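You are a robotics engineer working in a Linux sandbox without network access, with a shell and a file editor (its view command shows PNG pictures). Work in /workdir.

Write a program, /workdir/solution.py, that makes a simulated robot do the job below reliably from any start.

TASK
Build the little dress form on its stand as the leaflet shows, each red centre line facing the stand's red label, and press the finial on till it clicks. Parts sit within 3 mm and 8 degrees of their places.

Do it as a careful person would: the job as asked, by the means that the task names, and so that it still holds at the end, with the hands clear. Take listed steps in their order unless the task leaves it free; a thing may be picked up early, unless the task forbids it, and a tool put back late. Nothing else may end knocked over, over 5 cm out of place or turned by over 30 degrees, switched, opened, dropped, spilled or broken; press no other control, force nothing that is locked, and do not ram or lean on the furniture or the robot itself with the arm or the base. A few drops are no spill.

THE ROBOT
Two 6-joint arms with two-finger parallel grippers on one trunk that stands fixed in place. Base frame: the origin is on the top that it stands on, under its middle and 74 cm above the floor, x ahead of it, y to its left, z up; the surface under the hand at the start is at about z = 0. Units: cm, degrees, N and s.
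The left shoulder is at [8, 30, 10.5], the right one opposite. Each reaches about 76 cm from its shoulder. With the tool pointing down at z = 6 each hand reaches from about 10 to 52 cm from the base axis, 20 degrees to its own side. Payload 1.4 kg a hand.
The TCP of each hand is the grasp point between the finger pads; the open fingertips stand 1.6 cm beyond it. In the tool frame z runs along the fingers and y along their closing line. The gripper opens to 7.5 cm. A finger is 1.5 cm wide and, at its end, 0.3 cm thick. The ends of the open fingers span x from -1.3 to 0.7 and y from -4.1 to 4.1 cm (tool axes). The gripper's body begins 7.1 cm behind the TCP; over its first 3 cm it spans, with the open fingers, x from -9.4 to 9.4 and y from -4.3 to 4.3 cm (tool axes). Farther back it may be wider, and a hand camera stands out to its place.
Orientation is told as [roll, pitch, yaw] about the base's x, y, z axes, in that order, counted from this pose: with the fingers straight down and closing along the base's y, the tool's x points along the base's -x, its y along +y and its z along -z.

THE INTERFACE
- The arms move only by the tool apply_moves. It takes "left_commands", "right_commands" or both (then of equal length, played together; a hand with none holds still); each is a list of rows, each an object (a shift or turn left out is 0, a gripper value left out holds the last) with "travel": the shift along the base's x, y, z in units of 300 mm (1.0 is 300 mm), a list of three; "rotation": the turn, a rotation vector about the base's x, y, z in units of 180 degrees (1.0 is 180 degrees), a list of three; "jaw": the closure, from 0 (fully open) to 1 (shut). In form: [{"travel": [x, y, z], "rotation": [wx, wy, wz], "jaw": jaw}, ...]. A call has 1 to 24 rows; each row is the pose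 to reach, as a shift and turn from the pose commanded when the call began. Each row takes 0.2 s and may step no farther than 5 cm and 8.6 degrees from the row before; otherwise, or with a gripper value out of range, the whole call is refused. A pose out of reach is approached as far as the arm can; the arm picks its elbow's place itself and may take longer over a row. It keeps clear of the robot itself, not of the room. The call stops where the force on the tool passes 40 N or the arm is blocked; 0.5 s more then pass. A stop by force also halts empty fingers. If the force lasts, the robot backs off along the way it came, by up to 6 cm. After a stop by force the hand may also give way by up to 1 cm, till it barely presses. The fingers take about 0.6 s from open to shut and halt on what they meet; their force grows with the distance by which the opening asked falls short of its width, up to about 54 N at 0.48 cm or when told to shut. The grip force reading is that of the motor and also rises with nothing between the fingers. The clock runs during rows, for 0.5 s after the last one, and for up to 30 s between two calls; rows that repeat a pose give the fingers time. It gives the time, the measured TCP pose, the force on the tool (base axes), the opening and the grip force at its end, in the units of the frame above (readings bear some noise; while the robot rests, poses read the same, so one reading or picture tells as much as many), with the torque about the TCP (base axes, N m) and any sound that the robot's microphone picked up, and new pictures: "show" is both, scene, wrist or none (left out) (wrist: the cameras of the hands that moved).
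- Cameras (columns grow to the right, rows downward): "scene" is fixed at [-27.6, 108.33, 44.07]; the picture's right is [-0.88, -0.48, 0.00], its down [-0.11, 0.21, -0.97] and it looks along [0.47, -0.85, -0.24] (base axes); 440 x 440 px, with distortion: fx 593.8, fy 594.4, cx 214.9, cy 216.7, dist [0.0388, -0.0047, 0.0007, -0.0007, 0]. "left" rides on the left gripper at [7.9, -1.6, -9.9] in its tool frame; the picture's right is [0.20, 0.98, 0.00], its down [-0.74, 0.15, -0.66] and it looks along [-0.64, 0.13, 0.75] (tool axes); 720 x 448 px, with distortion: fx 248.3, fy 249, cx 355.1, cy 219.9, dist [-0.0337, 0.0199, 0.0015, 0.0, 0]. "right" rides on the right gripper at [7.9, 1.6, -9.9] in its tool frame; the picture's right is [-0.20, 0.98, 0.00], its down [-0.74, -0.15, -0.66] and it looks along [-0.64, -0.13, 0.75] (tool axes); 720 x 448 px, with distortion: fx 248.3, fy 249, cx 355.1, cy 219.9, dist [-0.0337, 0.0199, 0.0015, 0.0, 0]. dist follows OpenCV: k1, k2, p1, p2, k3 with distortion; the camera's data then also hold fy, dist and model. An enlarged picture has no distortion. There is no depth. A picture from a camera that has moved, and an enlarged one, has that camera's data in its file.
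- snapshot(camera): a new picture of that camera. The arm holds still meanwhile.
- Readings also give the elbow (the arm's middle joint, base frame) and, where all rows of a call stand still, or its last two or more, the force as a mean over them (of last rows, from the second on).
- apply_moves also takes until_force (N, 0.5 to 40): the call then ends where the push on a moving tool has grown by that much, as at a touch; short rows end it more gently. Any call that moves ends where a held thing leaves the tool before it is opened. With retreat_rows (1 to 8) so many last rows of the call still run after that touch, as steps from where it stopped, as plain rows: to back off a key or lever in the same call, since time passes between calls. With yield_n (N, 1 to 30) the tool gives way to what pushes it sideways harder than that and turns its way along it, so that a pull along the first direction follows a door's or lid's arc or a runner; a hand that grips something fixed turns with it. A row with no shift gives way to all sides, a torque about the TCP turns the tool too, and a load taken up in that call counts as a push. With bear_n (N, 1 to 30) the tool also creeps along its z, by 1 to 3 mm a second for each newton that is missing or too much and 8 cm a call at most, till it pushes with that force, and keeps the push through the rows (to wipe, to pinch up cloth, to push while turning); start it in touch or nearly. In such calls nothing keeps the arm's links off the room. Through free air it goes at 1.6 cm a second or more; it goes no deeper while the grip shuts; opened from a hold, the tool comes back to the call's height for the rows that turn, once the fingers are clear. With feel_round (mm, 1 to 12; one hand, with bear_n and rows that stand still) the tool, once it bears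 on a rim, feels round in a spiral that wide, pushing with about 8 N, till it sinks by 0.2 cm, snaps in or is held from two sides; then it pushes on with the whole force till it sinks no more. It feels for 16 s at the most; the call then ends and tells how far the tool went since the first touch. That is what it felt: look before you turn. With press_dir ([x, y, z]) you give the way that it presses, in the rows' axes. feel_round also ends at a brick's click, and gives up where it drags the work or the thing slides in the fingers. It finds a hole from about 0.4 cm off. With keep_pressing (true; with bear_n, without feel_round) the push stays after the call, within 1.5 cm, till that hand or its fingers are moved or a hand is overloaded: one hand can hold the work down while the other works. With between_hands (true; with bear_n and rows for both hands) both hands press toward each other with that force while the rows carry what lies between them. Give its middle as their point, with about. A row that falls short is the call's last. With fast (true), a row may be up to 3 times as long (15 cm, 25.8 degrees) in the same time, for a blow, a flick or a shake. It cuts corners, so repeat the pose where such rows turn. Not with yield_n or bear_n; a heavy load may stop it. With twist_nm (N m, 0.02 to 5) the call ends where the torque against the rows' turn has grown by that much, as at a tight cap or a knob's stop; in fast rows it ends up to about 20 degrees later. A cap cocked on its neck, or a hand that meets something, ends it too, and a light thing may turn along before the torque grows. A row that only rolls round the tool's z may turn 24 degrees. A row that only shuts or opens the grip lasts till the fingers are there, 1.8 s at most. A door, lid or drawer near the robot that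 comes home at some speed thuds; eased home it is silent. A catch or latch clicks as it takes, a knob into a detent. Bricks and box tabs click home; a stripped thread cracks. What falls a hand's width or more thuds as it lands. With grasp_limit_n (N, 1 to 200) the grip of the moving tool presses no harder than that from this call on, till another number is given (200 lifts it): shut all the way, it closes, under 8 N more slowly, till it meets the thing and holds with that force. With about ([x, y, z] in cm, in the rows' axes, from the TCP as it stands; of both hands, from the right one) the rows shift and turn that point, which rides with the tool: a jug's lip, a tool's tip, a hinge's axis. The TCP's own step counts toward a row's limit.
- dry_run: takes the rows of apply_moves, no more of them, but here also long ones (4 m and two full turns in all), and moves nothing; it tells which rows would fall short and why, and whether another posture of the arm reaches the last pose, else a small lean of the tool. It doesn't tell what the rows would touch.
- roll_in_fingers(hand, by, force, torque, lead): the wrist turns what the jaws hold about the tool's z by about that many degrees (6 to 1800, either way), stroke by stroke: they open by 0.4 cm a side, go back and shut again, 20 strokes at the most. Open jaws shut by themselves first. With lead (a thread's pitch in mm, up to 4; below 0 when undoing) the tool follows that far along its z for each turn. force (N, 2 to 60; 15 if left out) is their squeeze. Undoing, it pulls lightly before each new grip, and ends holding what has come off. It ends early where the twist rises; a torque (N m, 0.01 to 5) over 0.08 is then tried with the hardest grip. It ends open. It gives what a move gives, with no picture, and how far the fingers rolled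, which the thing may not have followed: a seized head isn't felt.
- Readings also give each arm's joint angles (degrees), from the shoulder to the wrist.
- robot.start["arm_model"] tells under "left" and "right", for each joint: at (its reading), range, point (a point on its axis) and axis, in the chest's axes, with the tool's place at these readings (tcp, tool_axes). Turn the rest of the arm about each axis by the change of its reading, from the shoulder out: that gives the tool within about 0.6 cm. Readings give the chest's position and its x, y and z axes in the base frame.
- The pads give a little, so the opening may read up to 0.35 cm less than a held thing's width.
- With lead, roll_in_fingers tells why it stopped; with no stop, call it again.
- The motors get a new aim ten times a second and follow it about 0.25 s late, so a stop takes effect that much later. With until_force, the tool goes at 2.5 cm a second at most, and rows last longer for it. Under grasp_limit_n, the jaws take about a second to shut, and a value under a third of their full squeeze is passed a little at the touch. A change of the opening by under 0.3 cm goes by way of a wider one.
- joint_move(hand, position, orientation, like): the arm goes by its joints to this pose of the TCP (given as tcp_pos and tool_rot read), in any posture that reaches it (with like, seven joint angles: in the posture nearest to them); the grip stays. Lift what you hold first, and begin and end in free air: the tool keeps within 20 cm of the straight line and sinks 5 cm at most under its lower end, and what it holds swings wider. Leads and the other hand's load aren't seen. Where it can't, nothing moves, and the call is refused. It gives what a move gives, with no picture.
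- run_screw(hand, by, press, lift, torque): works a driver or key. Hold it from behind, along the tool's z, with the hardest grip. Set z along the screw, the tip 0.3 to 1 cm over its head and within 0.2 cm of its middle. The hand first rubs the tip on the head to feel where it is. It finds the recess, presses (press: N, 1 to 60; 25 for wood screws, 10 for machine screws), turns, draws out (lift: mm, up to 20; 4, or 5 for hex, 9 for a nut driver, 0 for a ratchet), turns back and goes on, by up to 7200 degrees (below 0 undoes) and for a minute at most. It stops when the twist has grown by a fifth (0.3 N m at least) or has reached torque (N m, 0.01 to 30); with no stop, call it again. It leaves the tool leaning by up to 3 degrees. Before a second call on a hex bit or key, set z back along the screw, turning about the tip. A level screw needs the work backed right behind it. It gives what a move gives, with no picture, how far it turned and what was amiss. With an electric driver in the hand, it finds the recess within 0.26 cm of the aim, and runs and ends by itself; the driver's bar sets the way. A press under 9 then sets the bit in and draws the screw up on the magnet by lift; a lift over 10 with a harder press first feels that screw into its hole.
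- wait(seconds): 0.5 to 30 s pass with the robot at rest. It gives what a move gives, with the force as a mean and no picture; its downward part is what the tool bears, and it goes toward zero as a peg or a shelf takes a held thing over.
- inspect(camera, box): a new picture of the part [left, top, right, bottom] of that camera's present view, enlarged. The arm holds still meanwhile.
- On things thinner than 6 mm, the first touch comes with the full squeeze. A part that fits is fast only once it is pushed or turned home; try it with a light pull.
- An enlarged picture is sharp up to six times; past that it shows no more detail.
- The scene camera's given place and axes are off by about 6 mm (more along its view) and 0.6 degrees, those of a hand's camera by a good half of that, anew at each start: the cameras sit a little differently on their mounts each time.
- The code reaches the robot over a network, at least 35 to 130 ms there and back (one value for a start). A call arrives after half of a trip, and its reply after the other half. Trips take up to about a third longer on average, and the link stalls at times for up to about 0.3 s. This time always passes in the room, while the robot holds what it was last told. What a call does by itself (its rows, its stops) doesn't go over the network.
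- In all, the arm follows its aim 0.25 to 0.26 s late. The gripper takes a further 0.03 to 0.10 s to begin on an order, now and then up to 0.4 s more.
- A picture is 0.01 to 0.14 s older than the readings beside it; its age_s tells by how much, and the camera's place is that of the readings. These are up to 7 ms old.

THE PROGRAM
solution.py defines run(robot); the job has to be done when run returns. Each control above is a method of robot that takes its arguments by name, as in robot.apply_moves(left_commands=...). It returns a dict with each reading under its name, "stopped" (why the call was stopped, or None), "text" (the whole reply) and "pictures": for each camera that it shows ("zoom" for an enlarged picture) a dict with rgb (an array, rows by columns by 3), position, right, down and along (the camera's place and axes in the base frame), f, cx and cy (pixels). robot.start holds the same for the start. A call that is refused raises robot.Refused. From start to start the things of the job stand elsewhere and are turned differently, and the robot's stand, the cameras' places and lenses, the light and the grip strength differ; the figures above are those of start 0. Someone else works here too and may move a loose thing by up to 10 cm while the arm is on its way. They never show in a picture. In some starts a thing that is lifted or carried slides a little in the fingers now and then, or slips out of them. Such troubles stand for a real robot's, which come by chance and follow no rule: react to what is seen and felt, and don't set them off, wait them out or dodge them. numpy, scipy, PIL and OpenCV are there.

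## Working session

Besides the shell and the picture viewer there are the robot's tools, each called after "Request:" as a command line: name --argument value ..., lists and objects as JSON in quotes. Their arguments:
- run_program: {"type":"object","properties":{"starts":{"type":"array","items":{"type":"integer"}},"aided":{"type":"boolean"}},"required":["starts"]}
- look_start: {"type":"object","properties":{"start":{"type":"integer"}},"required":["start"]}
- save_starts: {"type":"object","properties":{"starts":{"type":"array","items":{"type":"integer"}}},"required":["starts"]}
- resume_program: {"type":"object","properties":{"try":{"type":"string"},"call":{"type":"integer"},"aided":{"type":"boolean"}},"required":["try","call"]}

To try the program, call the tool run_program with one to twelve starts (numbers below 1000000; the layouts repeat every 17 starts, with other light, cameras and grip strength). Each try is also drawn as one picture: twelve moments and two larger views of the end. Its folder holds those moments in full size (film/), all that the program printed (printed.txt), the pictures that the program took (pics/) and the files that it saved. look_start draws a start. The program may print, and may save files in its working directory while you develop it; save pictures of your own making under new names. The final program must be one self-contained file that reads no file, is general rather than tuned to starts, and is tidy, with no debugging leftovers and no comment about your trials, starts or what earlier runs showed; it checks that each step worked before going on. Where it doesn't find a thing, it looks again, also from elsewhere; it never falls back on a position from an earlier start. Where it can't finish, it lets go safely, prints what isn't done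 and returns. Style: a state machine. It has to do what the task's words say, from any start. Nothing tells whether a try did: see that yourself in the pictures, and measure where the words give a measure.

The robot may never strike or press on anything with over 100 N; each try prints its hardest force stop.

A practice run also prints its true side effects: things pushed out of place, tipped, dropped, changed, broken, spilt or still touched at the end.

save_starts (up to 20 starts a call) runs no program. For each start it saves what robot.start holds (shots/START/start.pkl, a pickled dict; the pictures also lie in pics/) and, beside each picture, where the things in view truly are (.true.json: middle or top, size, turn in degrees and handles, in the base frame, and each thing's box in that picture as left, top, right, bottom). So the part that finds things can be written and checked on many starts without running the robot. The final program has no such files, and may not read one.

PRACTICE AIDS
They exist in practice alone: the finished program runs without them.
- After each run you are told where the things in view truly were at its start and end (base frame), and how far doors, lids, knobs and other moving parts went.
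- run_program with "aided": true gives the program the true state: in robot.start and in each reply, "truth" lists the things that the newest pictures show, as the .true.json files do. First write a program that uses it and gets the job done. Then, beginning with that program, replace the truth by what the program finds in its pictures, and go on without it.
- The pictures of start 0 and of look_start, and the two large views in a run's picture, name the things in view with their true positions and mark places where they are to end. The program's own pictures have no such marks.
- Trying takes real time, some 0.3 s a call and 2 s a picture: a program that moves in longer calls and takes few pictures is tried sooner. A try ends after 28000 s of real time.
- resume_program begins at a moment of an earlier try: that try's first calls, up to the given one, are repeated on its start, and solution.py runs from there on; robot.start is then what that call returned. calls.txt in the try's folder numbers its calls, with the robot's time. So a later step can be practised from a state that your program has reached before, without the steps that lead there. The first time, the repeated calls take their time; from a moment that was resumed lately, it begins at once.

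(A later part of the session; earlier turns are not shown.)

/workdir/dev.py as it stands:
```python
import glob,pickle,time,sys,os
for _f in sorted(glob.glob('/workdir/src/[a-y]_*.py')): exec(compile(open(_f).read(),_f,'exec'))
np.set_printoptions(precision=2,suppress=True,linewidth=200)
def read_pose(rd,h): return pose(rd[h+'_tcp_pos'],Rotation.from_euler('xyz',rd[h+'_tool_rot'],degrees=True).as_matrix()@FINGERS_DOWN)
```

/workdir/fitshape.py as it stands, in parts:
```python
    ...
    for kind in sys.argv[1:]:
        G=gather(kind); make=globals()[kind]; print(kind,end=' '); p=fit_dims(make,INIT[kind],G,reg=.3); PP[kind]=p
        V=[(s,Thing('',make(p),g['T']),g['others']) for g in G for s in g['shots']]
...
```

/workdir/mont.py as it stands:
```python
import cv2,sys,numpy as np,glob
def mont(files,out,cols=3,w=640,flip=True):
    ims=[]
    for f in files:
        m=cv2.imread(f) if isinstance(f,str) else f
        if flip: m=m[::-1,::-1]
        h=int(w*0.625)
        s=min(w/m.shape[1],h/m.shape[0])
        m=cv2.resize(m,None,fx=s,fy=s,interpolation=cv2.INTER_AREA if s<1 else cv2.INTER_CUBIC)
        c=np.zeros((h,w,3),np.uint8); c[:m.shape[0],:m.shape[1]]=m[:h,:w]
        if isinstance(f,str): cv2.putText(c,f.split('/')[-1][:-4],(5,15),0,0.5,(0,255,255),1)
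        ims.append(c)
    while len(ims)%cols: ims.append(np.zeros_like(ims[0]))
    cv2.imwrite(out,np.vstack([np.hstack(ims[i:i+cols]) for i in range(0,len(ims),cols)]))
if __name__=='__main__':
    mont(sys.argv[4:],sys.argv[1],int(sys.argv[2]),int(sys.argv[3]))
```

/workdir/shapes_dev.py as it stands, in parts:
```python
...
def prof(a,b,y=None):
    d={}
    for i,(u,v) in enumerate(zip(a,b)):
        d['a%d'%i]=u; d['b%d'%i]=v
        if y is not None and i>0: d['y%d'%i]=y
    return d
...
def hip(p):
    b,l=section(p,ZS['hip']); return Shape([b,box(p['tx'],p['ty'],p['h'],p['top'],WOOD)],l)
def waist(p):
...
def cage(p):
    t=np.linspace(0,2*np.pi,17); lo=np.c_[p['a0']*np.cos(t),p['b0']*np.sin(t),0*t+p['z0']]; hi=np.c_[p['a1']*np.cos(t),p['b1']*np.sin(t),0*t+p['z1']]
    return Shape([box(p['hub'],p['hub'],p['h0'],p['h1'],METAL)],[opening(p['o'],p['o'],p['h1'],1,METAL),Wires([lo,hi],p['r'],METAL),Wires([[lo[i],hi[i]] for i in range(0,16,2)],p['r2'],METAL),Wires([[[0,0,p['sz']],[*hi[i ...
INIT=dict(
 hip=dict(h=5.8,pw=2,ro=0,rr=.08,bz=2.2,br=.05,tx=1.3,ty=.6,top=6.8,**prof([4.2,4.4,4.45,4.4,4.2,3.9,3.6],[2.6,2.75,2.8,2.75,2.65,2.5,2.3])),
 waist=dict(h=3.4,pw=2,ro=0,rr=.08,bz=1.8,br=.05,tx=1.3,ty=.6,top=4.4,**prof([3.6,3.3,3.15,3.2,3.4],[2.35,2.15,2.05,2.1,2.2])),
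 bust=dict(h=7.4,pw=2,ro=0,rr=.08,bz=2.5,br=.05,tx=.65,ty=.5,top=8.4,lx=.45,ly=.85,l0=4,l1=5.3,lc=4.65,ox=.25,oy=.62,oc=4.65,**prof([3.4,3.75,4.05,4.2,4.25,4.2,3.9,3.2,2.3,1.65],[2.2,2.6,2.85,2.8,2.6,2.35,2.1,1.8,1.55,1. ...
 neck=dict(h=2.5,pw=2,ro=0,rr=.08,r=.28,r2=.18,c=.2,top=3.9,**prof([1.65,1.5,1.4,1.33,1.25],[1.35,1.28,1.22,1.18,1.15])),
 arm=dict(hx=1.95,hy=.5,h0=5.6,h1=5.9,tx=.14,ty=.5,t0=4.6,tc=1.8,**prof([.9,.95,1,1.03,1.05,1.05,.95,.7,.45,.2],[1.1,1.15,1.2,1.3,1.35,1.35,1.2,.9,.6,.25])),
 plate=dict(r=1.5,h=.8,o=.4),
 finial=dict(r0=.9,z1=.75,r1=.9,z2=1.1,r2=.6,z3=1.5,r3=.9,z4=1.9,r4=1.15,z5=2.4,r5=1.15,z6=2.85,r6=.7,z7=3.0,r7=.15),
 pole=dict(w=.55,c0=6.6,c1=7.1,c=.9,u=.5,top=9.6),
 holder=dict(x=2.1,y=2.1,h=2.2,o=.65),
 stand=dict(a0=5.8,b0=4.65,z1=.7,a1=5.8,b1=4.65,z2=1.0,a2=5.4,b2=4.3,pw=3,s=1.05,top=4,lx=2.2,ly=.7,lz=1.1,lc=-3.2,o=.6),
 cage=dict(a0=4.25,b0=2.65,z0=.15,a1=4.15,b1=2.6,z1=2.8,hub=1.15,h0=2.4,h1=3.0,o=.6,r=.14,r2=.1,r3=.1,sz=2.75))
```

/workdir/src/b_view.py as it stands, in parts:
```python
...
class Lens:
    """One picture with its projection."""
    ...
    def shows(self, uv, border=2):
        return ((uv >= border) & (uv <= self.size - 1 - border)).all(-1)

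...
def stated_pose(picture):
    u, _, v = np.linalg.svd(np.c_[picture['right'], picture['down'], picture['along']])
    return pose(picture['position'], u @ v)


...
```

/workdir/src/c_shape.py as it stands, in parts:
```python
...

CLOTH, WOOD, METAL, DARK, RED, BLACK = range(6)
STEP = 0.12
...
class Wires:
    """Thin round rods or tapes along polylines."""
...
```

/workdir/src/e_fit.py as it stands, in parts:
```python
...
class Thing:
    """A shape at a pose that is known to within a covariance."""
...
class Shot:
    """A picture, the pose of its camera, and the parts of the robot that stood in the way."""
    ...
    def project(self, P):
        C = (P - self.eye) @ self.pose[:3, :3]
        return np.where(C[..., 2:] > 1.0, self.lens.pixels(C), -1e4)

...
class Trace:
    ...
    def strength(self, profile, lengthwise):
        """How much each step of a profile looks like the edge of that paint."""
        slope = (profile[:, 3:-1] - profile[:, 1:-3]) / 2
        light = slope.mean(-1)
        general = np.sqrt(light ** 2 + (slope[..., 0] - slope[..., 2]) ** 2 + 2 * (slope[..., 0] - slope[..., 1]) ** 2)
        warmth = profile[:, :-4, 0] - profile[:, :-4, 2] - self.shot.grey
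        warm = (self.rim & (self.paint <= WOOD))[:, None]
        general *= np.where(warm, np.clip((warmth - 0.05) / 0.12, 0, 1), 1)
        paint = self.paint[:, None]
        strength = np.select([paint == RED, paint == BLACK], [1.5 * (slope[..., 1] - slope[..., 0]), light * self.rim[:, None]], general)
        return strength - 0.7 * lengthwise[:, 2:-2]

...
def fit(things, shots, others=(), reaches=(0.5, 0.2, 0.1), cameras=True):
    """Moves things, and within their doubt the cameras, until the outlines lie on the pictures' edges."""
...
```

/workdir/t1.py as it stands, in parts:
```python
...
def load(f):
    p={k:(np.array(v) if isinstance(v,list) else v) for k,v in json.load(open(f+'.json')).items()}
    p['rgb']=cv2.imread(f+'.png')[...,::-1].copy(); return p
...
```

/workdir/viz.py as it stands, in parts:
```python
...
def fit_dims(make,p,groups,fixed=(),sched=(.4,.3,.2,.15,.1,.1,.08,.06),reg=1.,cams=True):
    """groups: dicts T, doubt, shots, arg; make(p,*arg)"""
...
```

View /workdir/v/a.png

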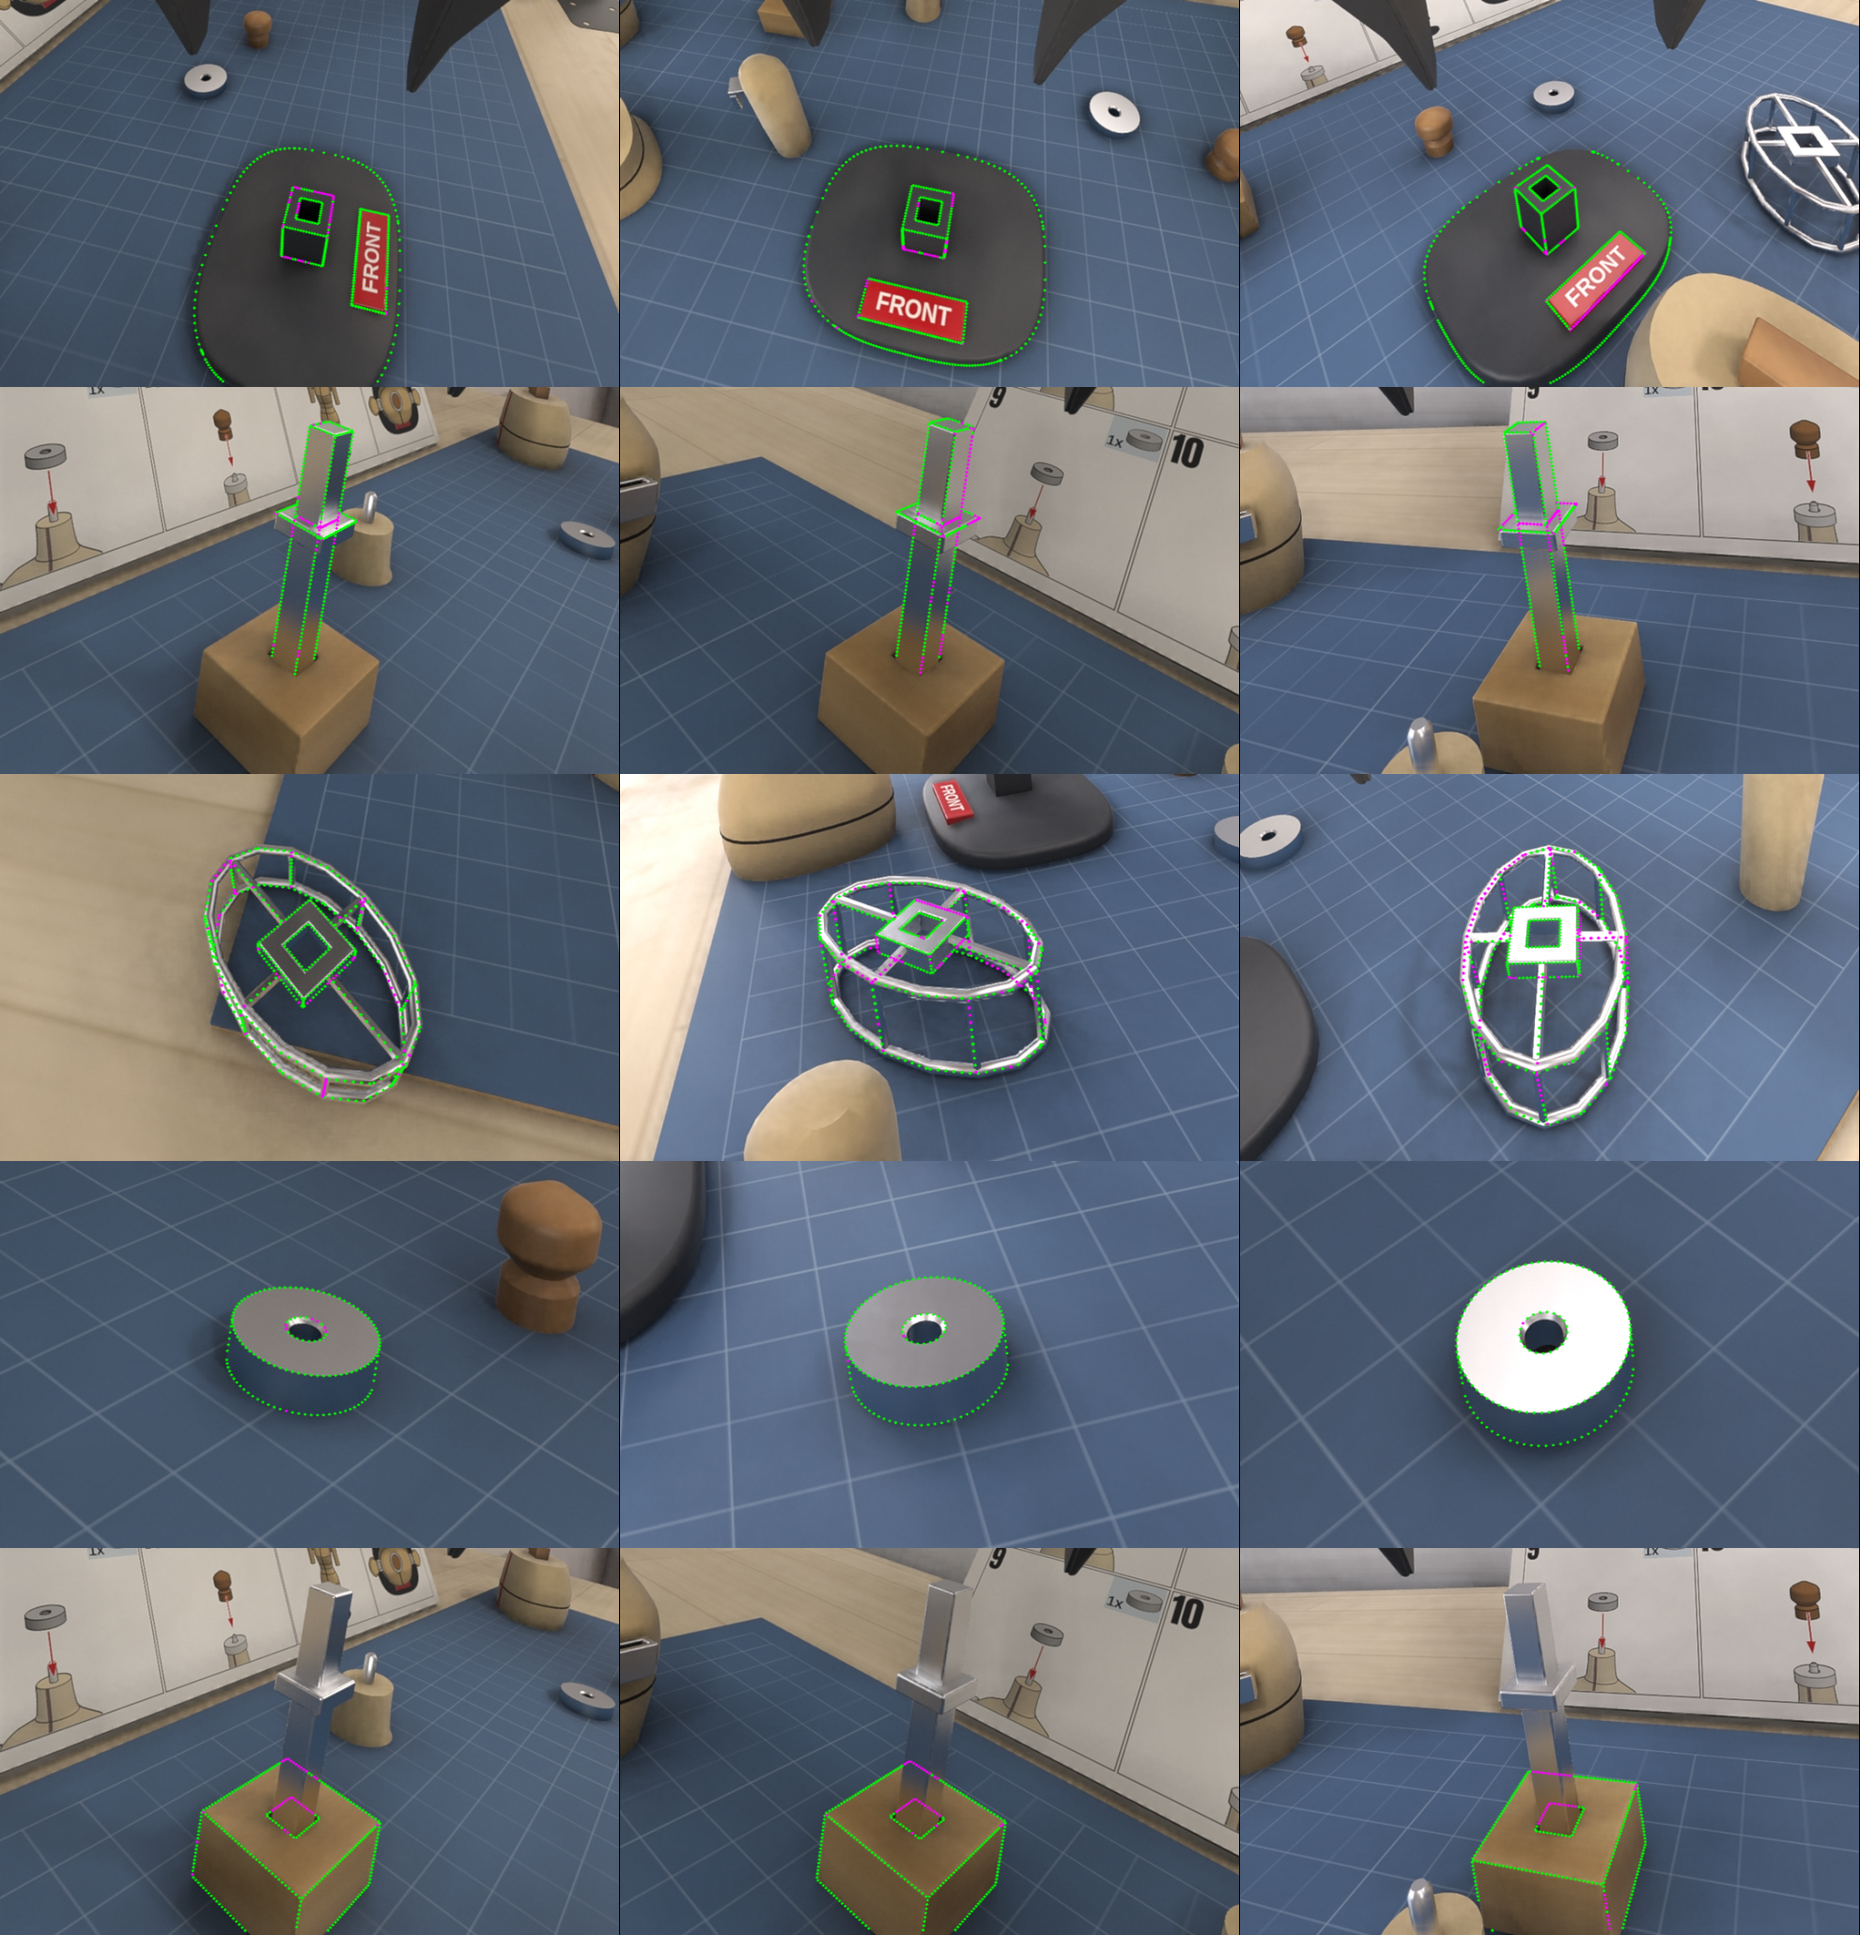

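```bash
cd /workdir && python3 - <<'E'
s=open('src/c_shape.py').read()
s=s.replace("CLOTH, WOOD, METAL, DARK, RED, BLACK = range(6)","CLOTH, WOOD, METAL, DARK, RED, BLACK, SHINY = range(7)")
open('src/c_shape.py','w').write(s)
s=open('src/e_fit.py').read()
s=s.replace("""        strength = np.select([paint == RED, paint == BLACK], [1.5 * (slope[..., 1] - slope[..., 0]), light * self.rim[:, None]], general)
""","""        strength = np.select([paint == RED, paint == BLACK, paint == SHINY],
                             [1.5 * (slope[..., 1] - slope[..., 0]), light * self.rim[:, None],
                              np.where(light < 0, 1, 0.25) * general], general)
""")
open('src/e_fit.py','w').write(s)
s=open('shapes_dev.py').read()
s=s.replace("Wires([lo,hi],p['r'],METAL)","Wires([lo,hi],p['r'],SHINY)").replace("p['r3'],METAL)","p['r3'],SHINY)")
s=s.replace("pole=dict(w=.55,c0=6.6,c1=7.1,c=.9,u=.5,top=9.6)","pole=dict(w=.49,c0=6.35,c1=6.8,c=.9,u=.49,top=9.6)")
s=s.replace("cage=dict(a0=4.25,b0=2.65,z0=.15,a1=4.15,b1=2.6,z1=2.8,hub=1.15,h0=2.4,h1=3.0,o=.6,r=.14,r2=.1,r3=.1,sz=2.75)","cage=dict(a0=4.2,b0=2.65,z0=.12,a1=4.2,b1=2.65,z1=2.8,hub=1.1,h0=2.3,h1=3.0,o=.54,r=.15,r2=.11,r3=.11,sz=2.8)")
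s=s.replace("hip=dict(h=5.8,pw=2,ro=0,rr=.08,bz=2.2,br=.05,tx=1.3,ty=.6,top=6.8,**prof([4.2,4.4,4.45,4.4,4.2,3.9,3.6],[2.6,2.75,2.8,2.75,2.65,2.5,2.3]))","hip=dict(h=5.6,pw=2.4,ro=0,rr=.09,bz=2.2,br=.05,tx=1.2,ty=.6,top=6.8,**prof([4.25,4.4,4.5,4.45,4.25,3.95,3.6],[2.7,2.8,2.85,2.85,2.75,2.55,2.35]))")
s=s.replace("waist=dict(h=3.4,pw=2,ro=0,rr=.08,bz=1.8,br=.05,tx=1.3,ty=.6,top=4.4,**prof([3.6,3.3,3.15,3.2,3.4],[2.35,2.15,2.05,2.1,2.2]))","waist=dict(h=3.2,pw=2.4,ro=0,rr=.09,bz=1.65,br=.05,tx=1.2,ty=.6,top=4.4,**prof([3.6,3.35,3.17,3.25,3.4],[2.35,2.2,2.1,2.15,2.3]))")
s=s.replace("bust=dict(h=7.4,pw=2,ro=0,rr=.08,bz=2.5,br=.05,tx=.65,ty=.5,top=8.4,lx=.45,ly=.85,l0=4,l1=5.3,lc=4.65,ox=.25,oy=.62,oc=4.65,**prof([3.4,3.75,4.05,4.2,4.25,4.2,3.9,3.2,2.3,1.65],[2.2,2.6,2.85,2.8,2.6,2.35,2.1,1.8,1.55,1.35],0))","bust=dict(h=7.2,pw=2.4,ro=0,rr=.09,bz=2.7,br=.05,tx=.7,ty=.45,top=8.4,lx=.43,ly=.8,l0=4,l1=5.2,lc=4.67,ox=.2,oy=.6,oc=4.67,**prof([3.4,3.7,3.95,4.15,4.25,4.25,4.0,3.15,2.2,1.6],[2.3,2.6,2.85,2.85,2.6,2.3,2.0,1.7,1.5,1.35],0))")
open('shapes_dev.py','w').write(s)
s=open('fitshape.py').read()
s=s.replace("p=fit_dims(make,INIT[kind],G,reg=.3)","p=fit_dims(make,INIT[kind],G,reg=.3,sched=(.2,.2,.15,.1,.1,.08,.06),fixed=dict(cage=['r2'],holder=[]).get(kind,[]))")
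s=s.replace("    ims=[]\n","""    ims=[]
    def prefit(G,make,p):
        for g in G:
            g['T0']=g['T']; th=Thing('',make(p),g['T'],g['doubt']); fit([th],g['shots'],g['others'],cameras=False); g['T']=th.pose
""").replace("print(kind,end=' ');","print(kind,end=' '); prefit(G,make,INIT[kind]);")
open('fitshape.py','w').write(s)
E
time NV=2 python3 fitshape.py pole cage hip waist bust neck arm finial
```

```text
pole support 0.71 5 w=0.475 c0=6.306 c1=6.775 c=0.899 u=0.472 top=9.594
cage support 0.77 8 a0=4.099 b0=2.550 z0=0.249 a1=4.106 b1=2.551 z1=2.816 hub=1.107 h0=2.254 h1=2.944 o=0.523 r=0.140 r2=0.110 r3=0.148 sz=2.769
hip support 0.69 6 h=5.616 pw=2.432 ro=0.010 rr=0.100 bz=2.176 br=0.042 tx=1.186 ty=0.581 top=6.757 a0=4.328 b0=2.776 a1=4.414 b1=2.967 a2=4.481 b2=3.133 a3=4.541 b3=2.671 a4=4.313 b4=2.570 a5=4.033 b5=2.490 a6=3.659 b6=2.377
waist support 0.84 6 h=3.219 pw=2.407 ro=-0.006 rr=0.092 bz=1.617 br=0.043 tx=1.187 ty=0.490 top=4.359 a0=3.652 b0=2.300 a1=3.383 b1=2.197 a2=3.158 b2=2.126 a3=3.232 b3=2.209 a4=3.425 b4=2.326
bust support 0.78 12 h=7.251 pw=2.329 ro=-0.007 rr=0.068 bz=2.722 br=0.043 tx=0.666 ty=0.435 top=8.402 lx=0.422 ly=0.799 l0=4.070 l1=5.197 lc=4.688 ox=0.188 oy=0.544 oc=4.665 a0=3.411 b0=2.416 a1=3.688 b1=2.756 y1=-0.121 a2=3.897 b2=3.093 y2=-0.217 a3=4.100 b3=3.196 y3=-0.172 a4=4.268 b4=2.722 y4=-0.068 a5=4.380 b5=2.334 y5=0.026 a6=4.043 b6=2.011 y6=0.061 a7=3.120 b7=1.697 y7=0.043 a8=2.116 b8=1.636 y8=-0.146 a9=1.588 b9=1.389 y9=0.015
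neck support 0.89 5 h=2.409 pw=1.993 ro=0.003 rr=0.084 r=0.296 r2=0.181 c=0.155 top=3.863 a0=1.653 b0=1.431 a1=1.502 b1=1.411 a2=1.415 b2=1.375 a3=1.329 b3=1.339 a4=1.311 b4=1.314
arm support 0.70 11 hx=1.891 hy=0.495 h0=5.851 h1=6.065 tx=0.125 ty=0.486 t0=4.628 tc=1.743 a0=0.990 b0=1.137 a1=1.087 b1=1.186 a2=1.106 b2=1.223 a3=1.062 b3=1.280 a4=1.042 b4=1.330 a5=0.998 b5=1.346 a6=0.799 b6=1.221 a7=0.369 b7=0.920 a8=0.300 b8=0.371 a9=-0.018 b9=0.246
finial support 0.97 4 r0=0.902 z1=0.804 r1=0.909 z2=1.125 r2=0.687 z3=1.534 r3=1.072 z4=1.695 r4=1.165 z5=2.471 r5=1.139 z6=2.695 r6=0.864 z7=3.117 r7=0.103
real	0m16.729s
user	0m17.363s
sys	0m0.372s
```

View /workdir/v/a.png

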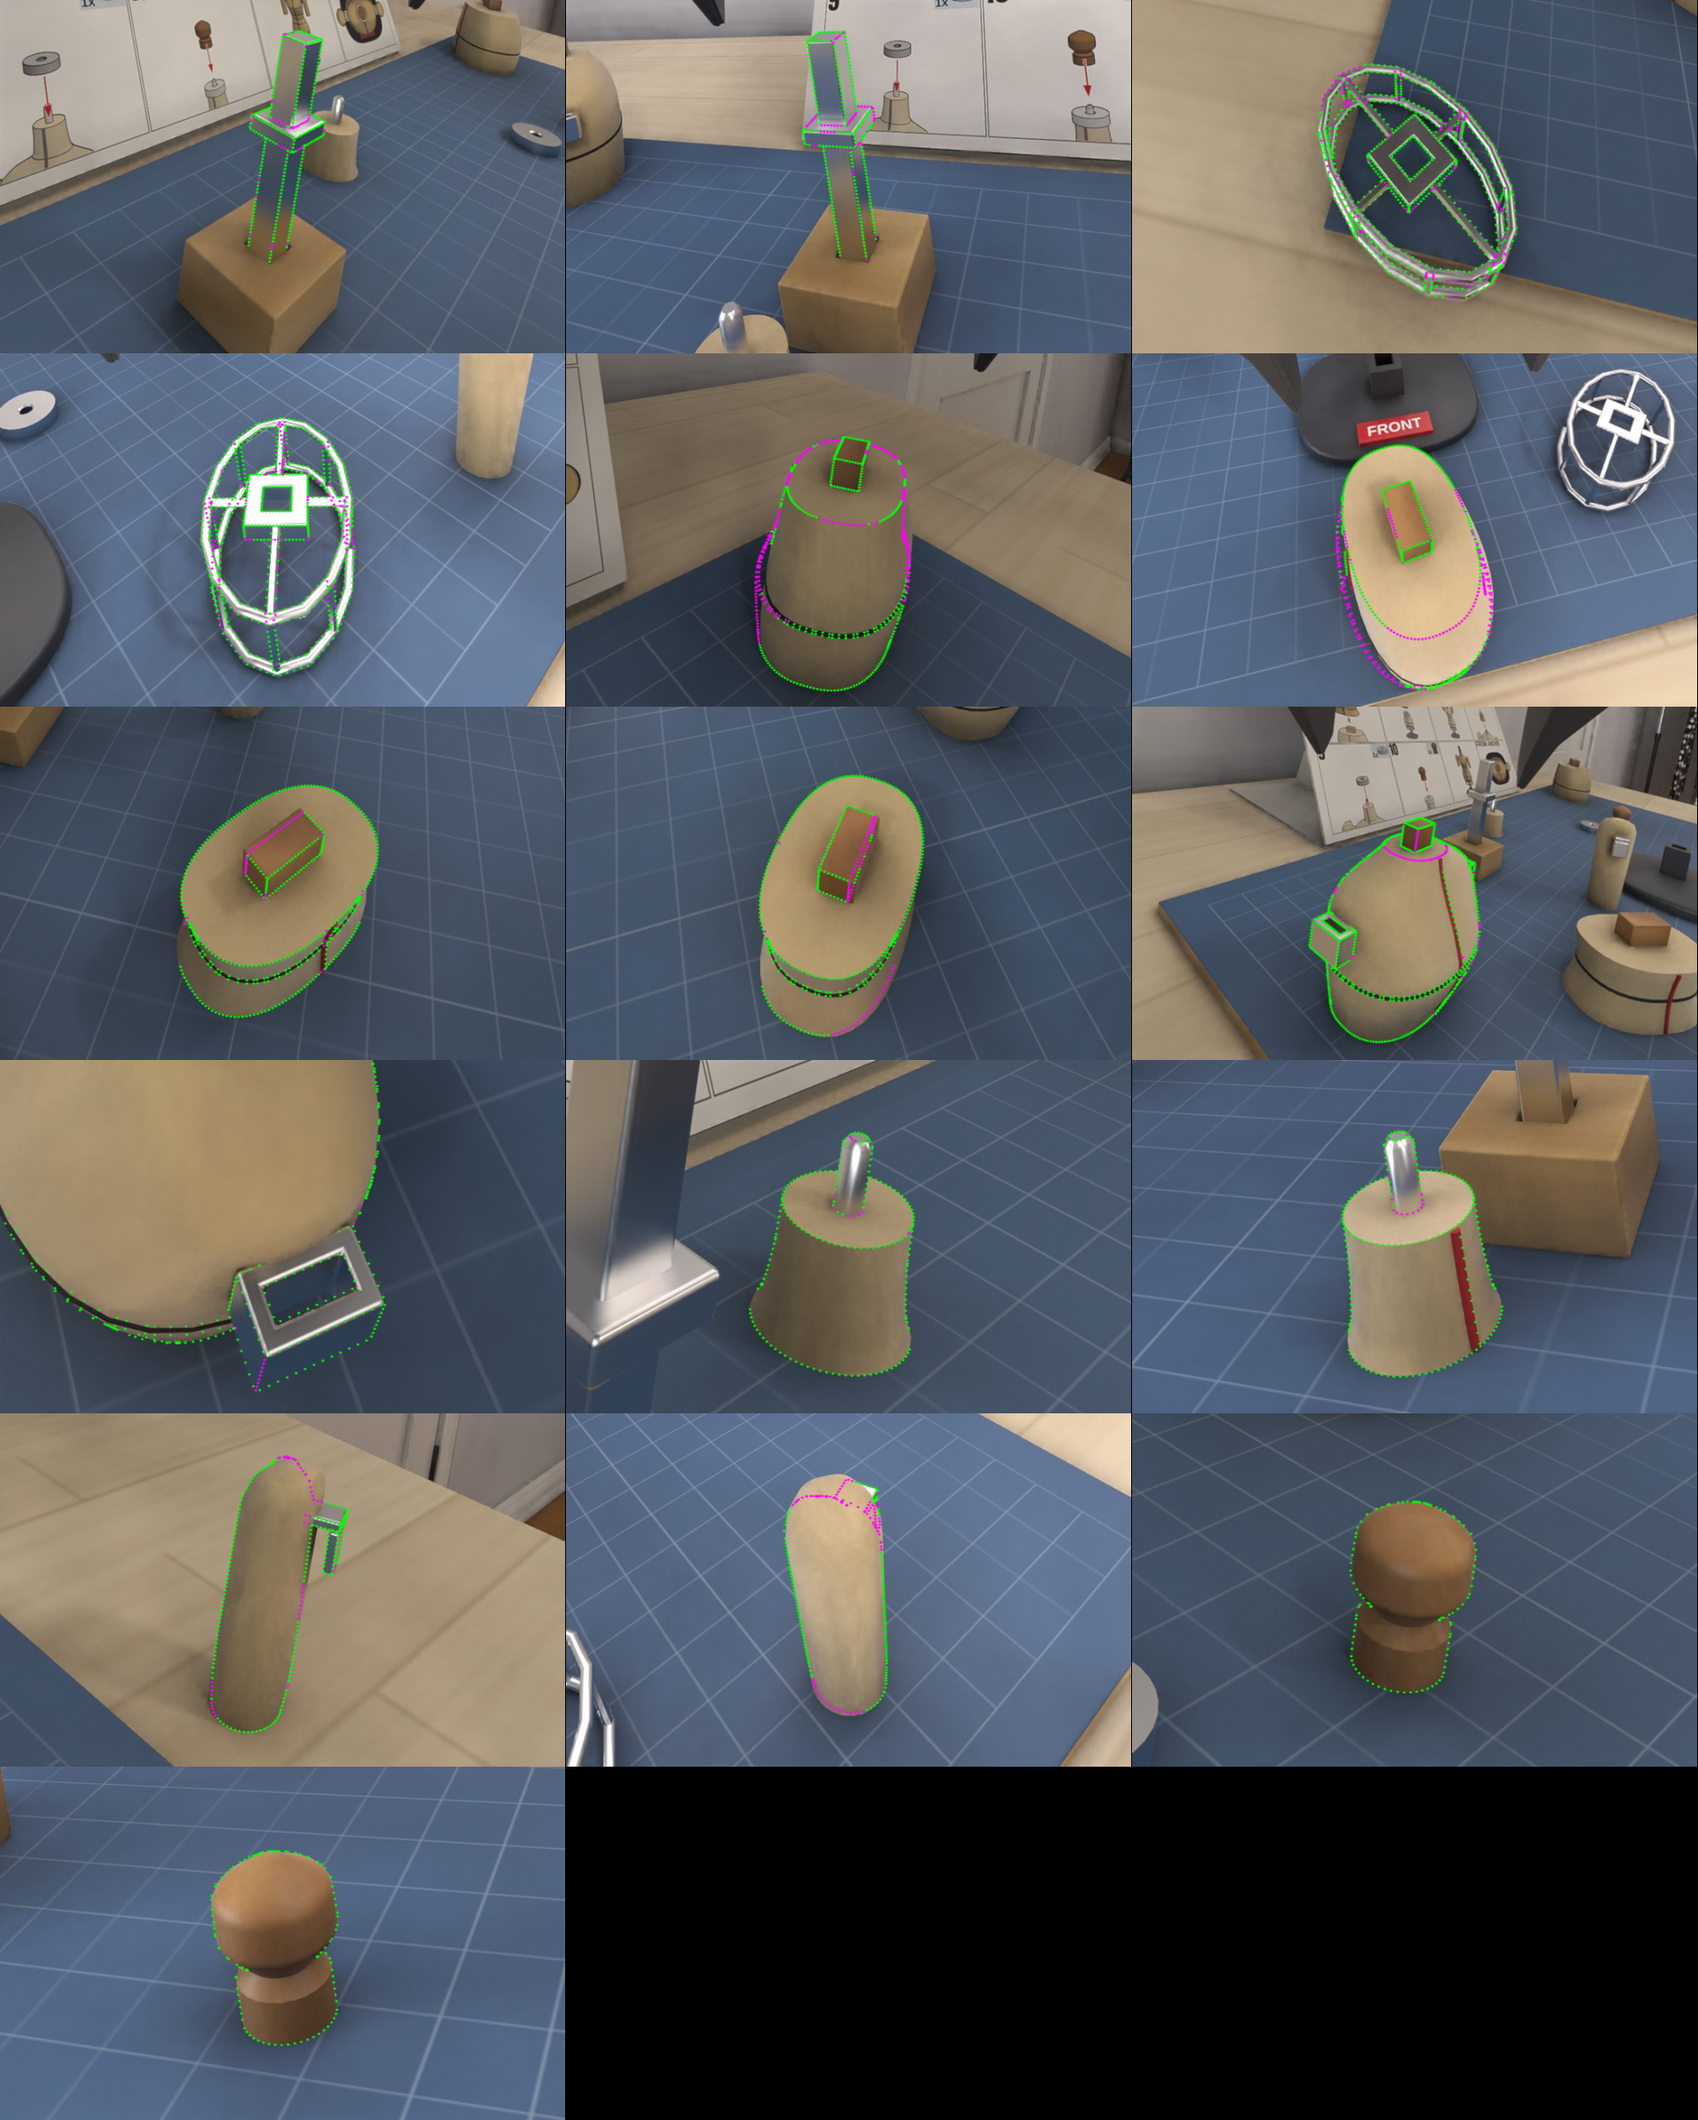

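```bash
cd /workdir && python3 - <<'E'
s=open('shapes_dev.py').read()
s=s.replace("box(p['tx'],p['ty'],p['h'],p['top'],WOOD)","box(p['tx'],p['ty'],p['h'],p['top'],WOOD,0,p['tcy'])")
s=s.replace("hip=dict(h=5.6,","hip=dict(tcy=0,h=5.6,").replace("waist=dict(h=3.2,","waist=dict(tcy=0,h=3.2,").replace("bust=dict(h=7.2,","bust=dict(tcy=0,h=7.2,")
s=s.replace("[2.7,2.8,2.85,2.85,2.75,2.55,2.35]))","[2.7,2.8,2.85,2.85,2.75,2.55,2.35],0))").replace("[2.35,2.2,2.1,2.15,2.3]))","[2.35,2.2,2.1,2.15,2.3],0))")
s=s.replace("arm=dict(hx=1.95,hy=.5,h0=5.6,h1=5.9,tx=.14,ty=.5,t0=4.6,tc=1.8,","arm=dict(**{'x%d'%i:0 for i in range(10) if i!=3},hx=1.88,hy=.5,h0=5.8,h1=6.05,tx=.125,ty=.5,t0=4.6,tc=1.75,")
open('shapes_dev.py','w').write(s)
s=open('fitshape.py').read()
s=s.replace("sched=(.2,.2,.15,.1,.1,.08,.06)","sched=(.35,.3,.3,.2,.2,.15,.1,.1,.08,.06)")
open('fitshape.py','w').write(s)
E
time NV=4 python3 fitshape.py hip waist arm
```

```text
hip support 0.79 6 tcy=-0.021 h=5.616 pw=2.404 ro=-0.018 rr=0.102 bz=2.184 br=0.042 tx=1.185 ty=0.577 top=6.767 a0=4.329 b0=2.748 a1=4.475 b1=2.869 y1=0.067 a2=4.493 b2=2.891 y2=0.093 a3=4.434 b3=2.894 y3=0.169 a4=4.324 b4=2.755 y4=0.128 a5=4.033 b5=2.573 y5=0.034 a6=3.667 b6=2.380 y6=-0.037
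waist support 0.91 6 tcy=0.013 h=3.224 pw=2.421 ro=-0.000 rr=0.090 bz=1.599 br=0.041 tx=1.178 ty=0.581 top=4.387 a0=3.662 b0=2.375 a1=3.355 b1=2.229 y1=-0.039 a2=3.149 b2=2.139 y2=-0.048 a3=3.235 b3=2.232 y3=-0.053 a4=3.424 b4=2.321 y4=-0.080
arm support 0.88 11 x0=0.114 x1=0.086 x2=0.045 x4=-0.014 x5=-0.054 x6=-0.167 x7=-0.340 x8=-0.362 x9=-0.018 hx=1.835 hy=0.500 h0=6.022 h1=6.032 tx=0.139 ty=0.493 t0=4.634 tc=1.691 a0=1.058 b0=1.151 a1=1.086 b1=1.187 a2=1.112 b2=1.223 a3=1.135 b3=1.276 a4=1.125 b4=1.336 a5=1.120 b5=1.363 a6=1.032 b6=1.277 a7=0.802 b7=1.064 a8=0.674 b8=0.628 a9=0.271 b9=0.224
real	0m10.344s
user	0m11.289s
sys	0m0.327s
```

View /workdir/v/a.png

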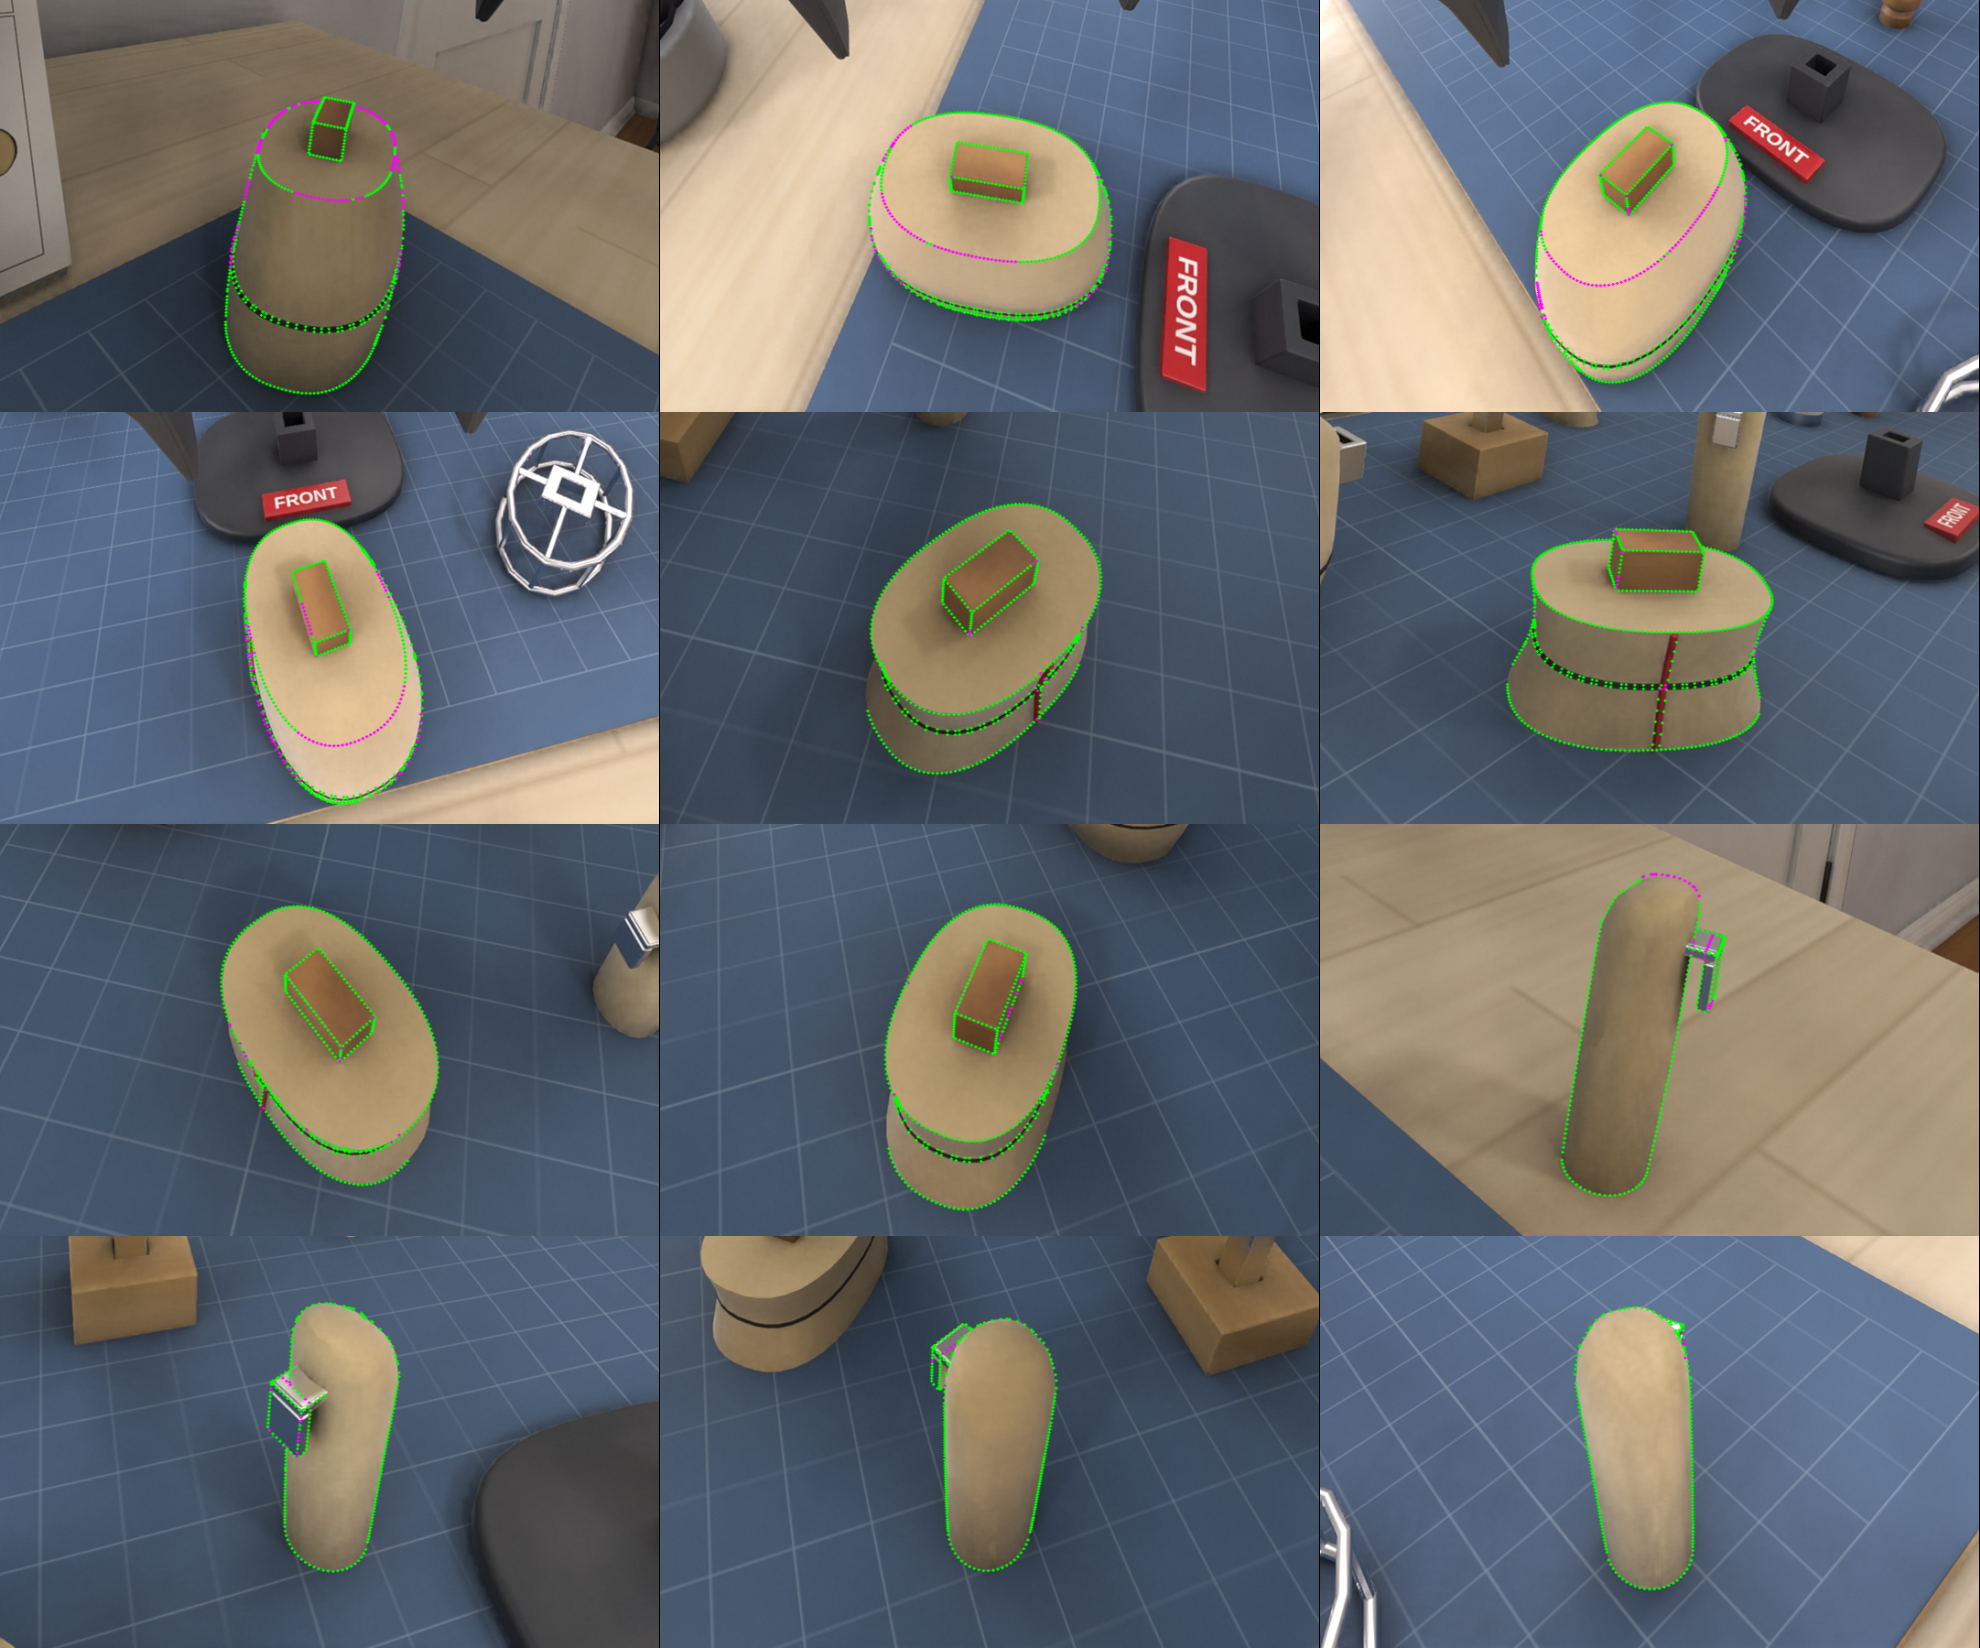

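```bash
cd /workdir && cat > t10.py <<'E'
from viz import *
L=pickle.load(open('runs/007_start3/log.pkl','rb'))+pickle.load(open('runs/008_start10/log.pkl','rb'))
ims=[]
for l in L:
    sh=Shot(Lens(l['pic']),l['T'],None)
    u=sh.project(np.array([[0,0,4.]]))[0]
    if sh.lens.shows(u,40) and u[1]<260:
        im=np.ascontiguousarray(sh.lens.rgb[...,::-1]); im=cv2.resize(im,None,fx=2,fy=2)
        t=np.linspace(0,6.3,40)
        for z in (0,5,10):
            for q in sh.project(np.c_[5*np.cos(t),5*np.sin(t),0*t+z]): cv2.circle(im,tuple((q*2).astype(int)),1,(0,255,0),-1)
        ims.append(im)
print(len(ims))
for s in (0,2,4,6,9,12):
    st=pickle.load(open(f'shots/{s}/start.pkl','rb')); pic=st['pictures']['scene']; sh=Shot(Lens(pic),stated_pose(pic),None)
    im=cv2.resize(np.ascontiguousarray(sh.lens.rgb[...,::-1]),None,fx=2,fy=2); t=np.linspace(0,6.3,40)
    for z in (0,5,10,20,30,40):
        for q in sh.project(np.c_[5*np.cos(t),5*np.sin(t),0*t+z]): cv2.circle(im,tuple((q*2).astype(int)),1,(0,255,0),-1)
    ims.insert(0,im[::-1,::-1])
mont(ims[:9],'v/a.png',3,660)
E
python3 t10.py
```

```text
7
```

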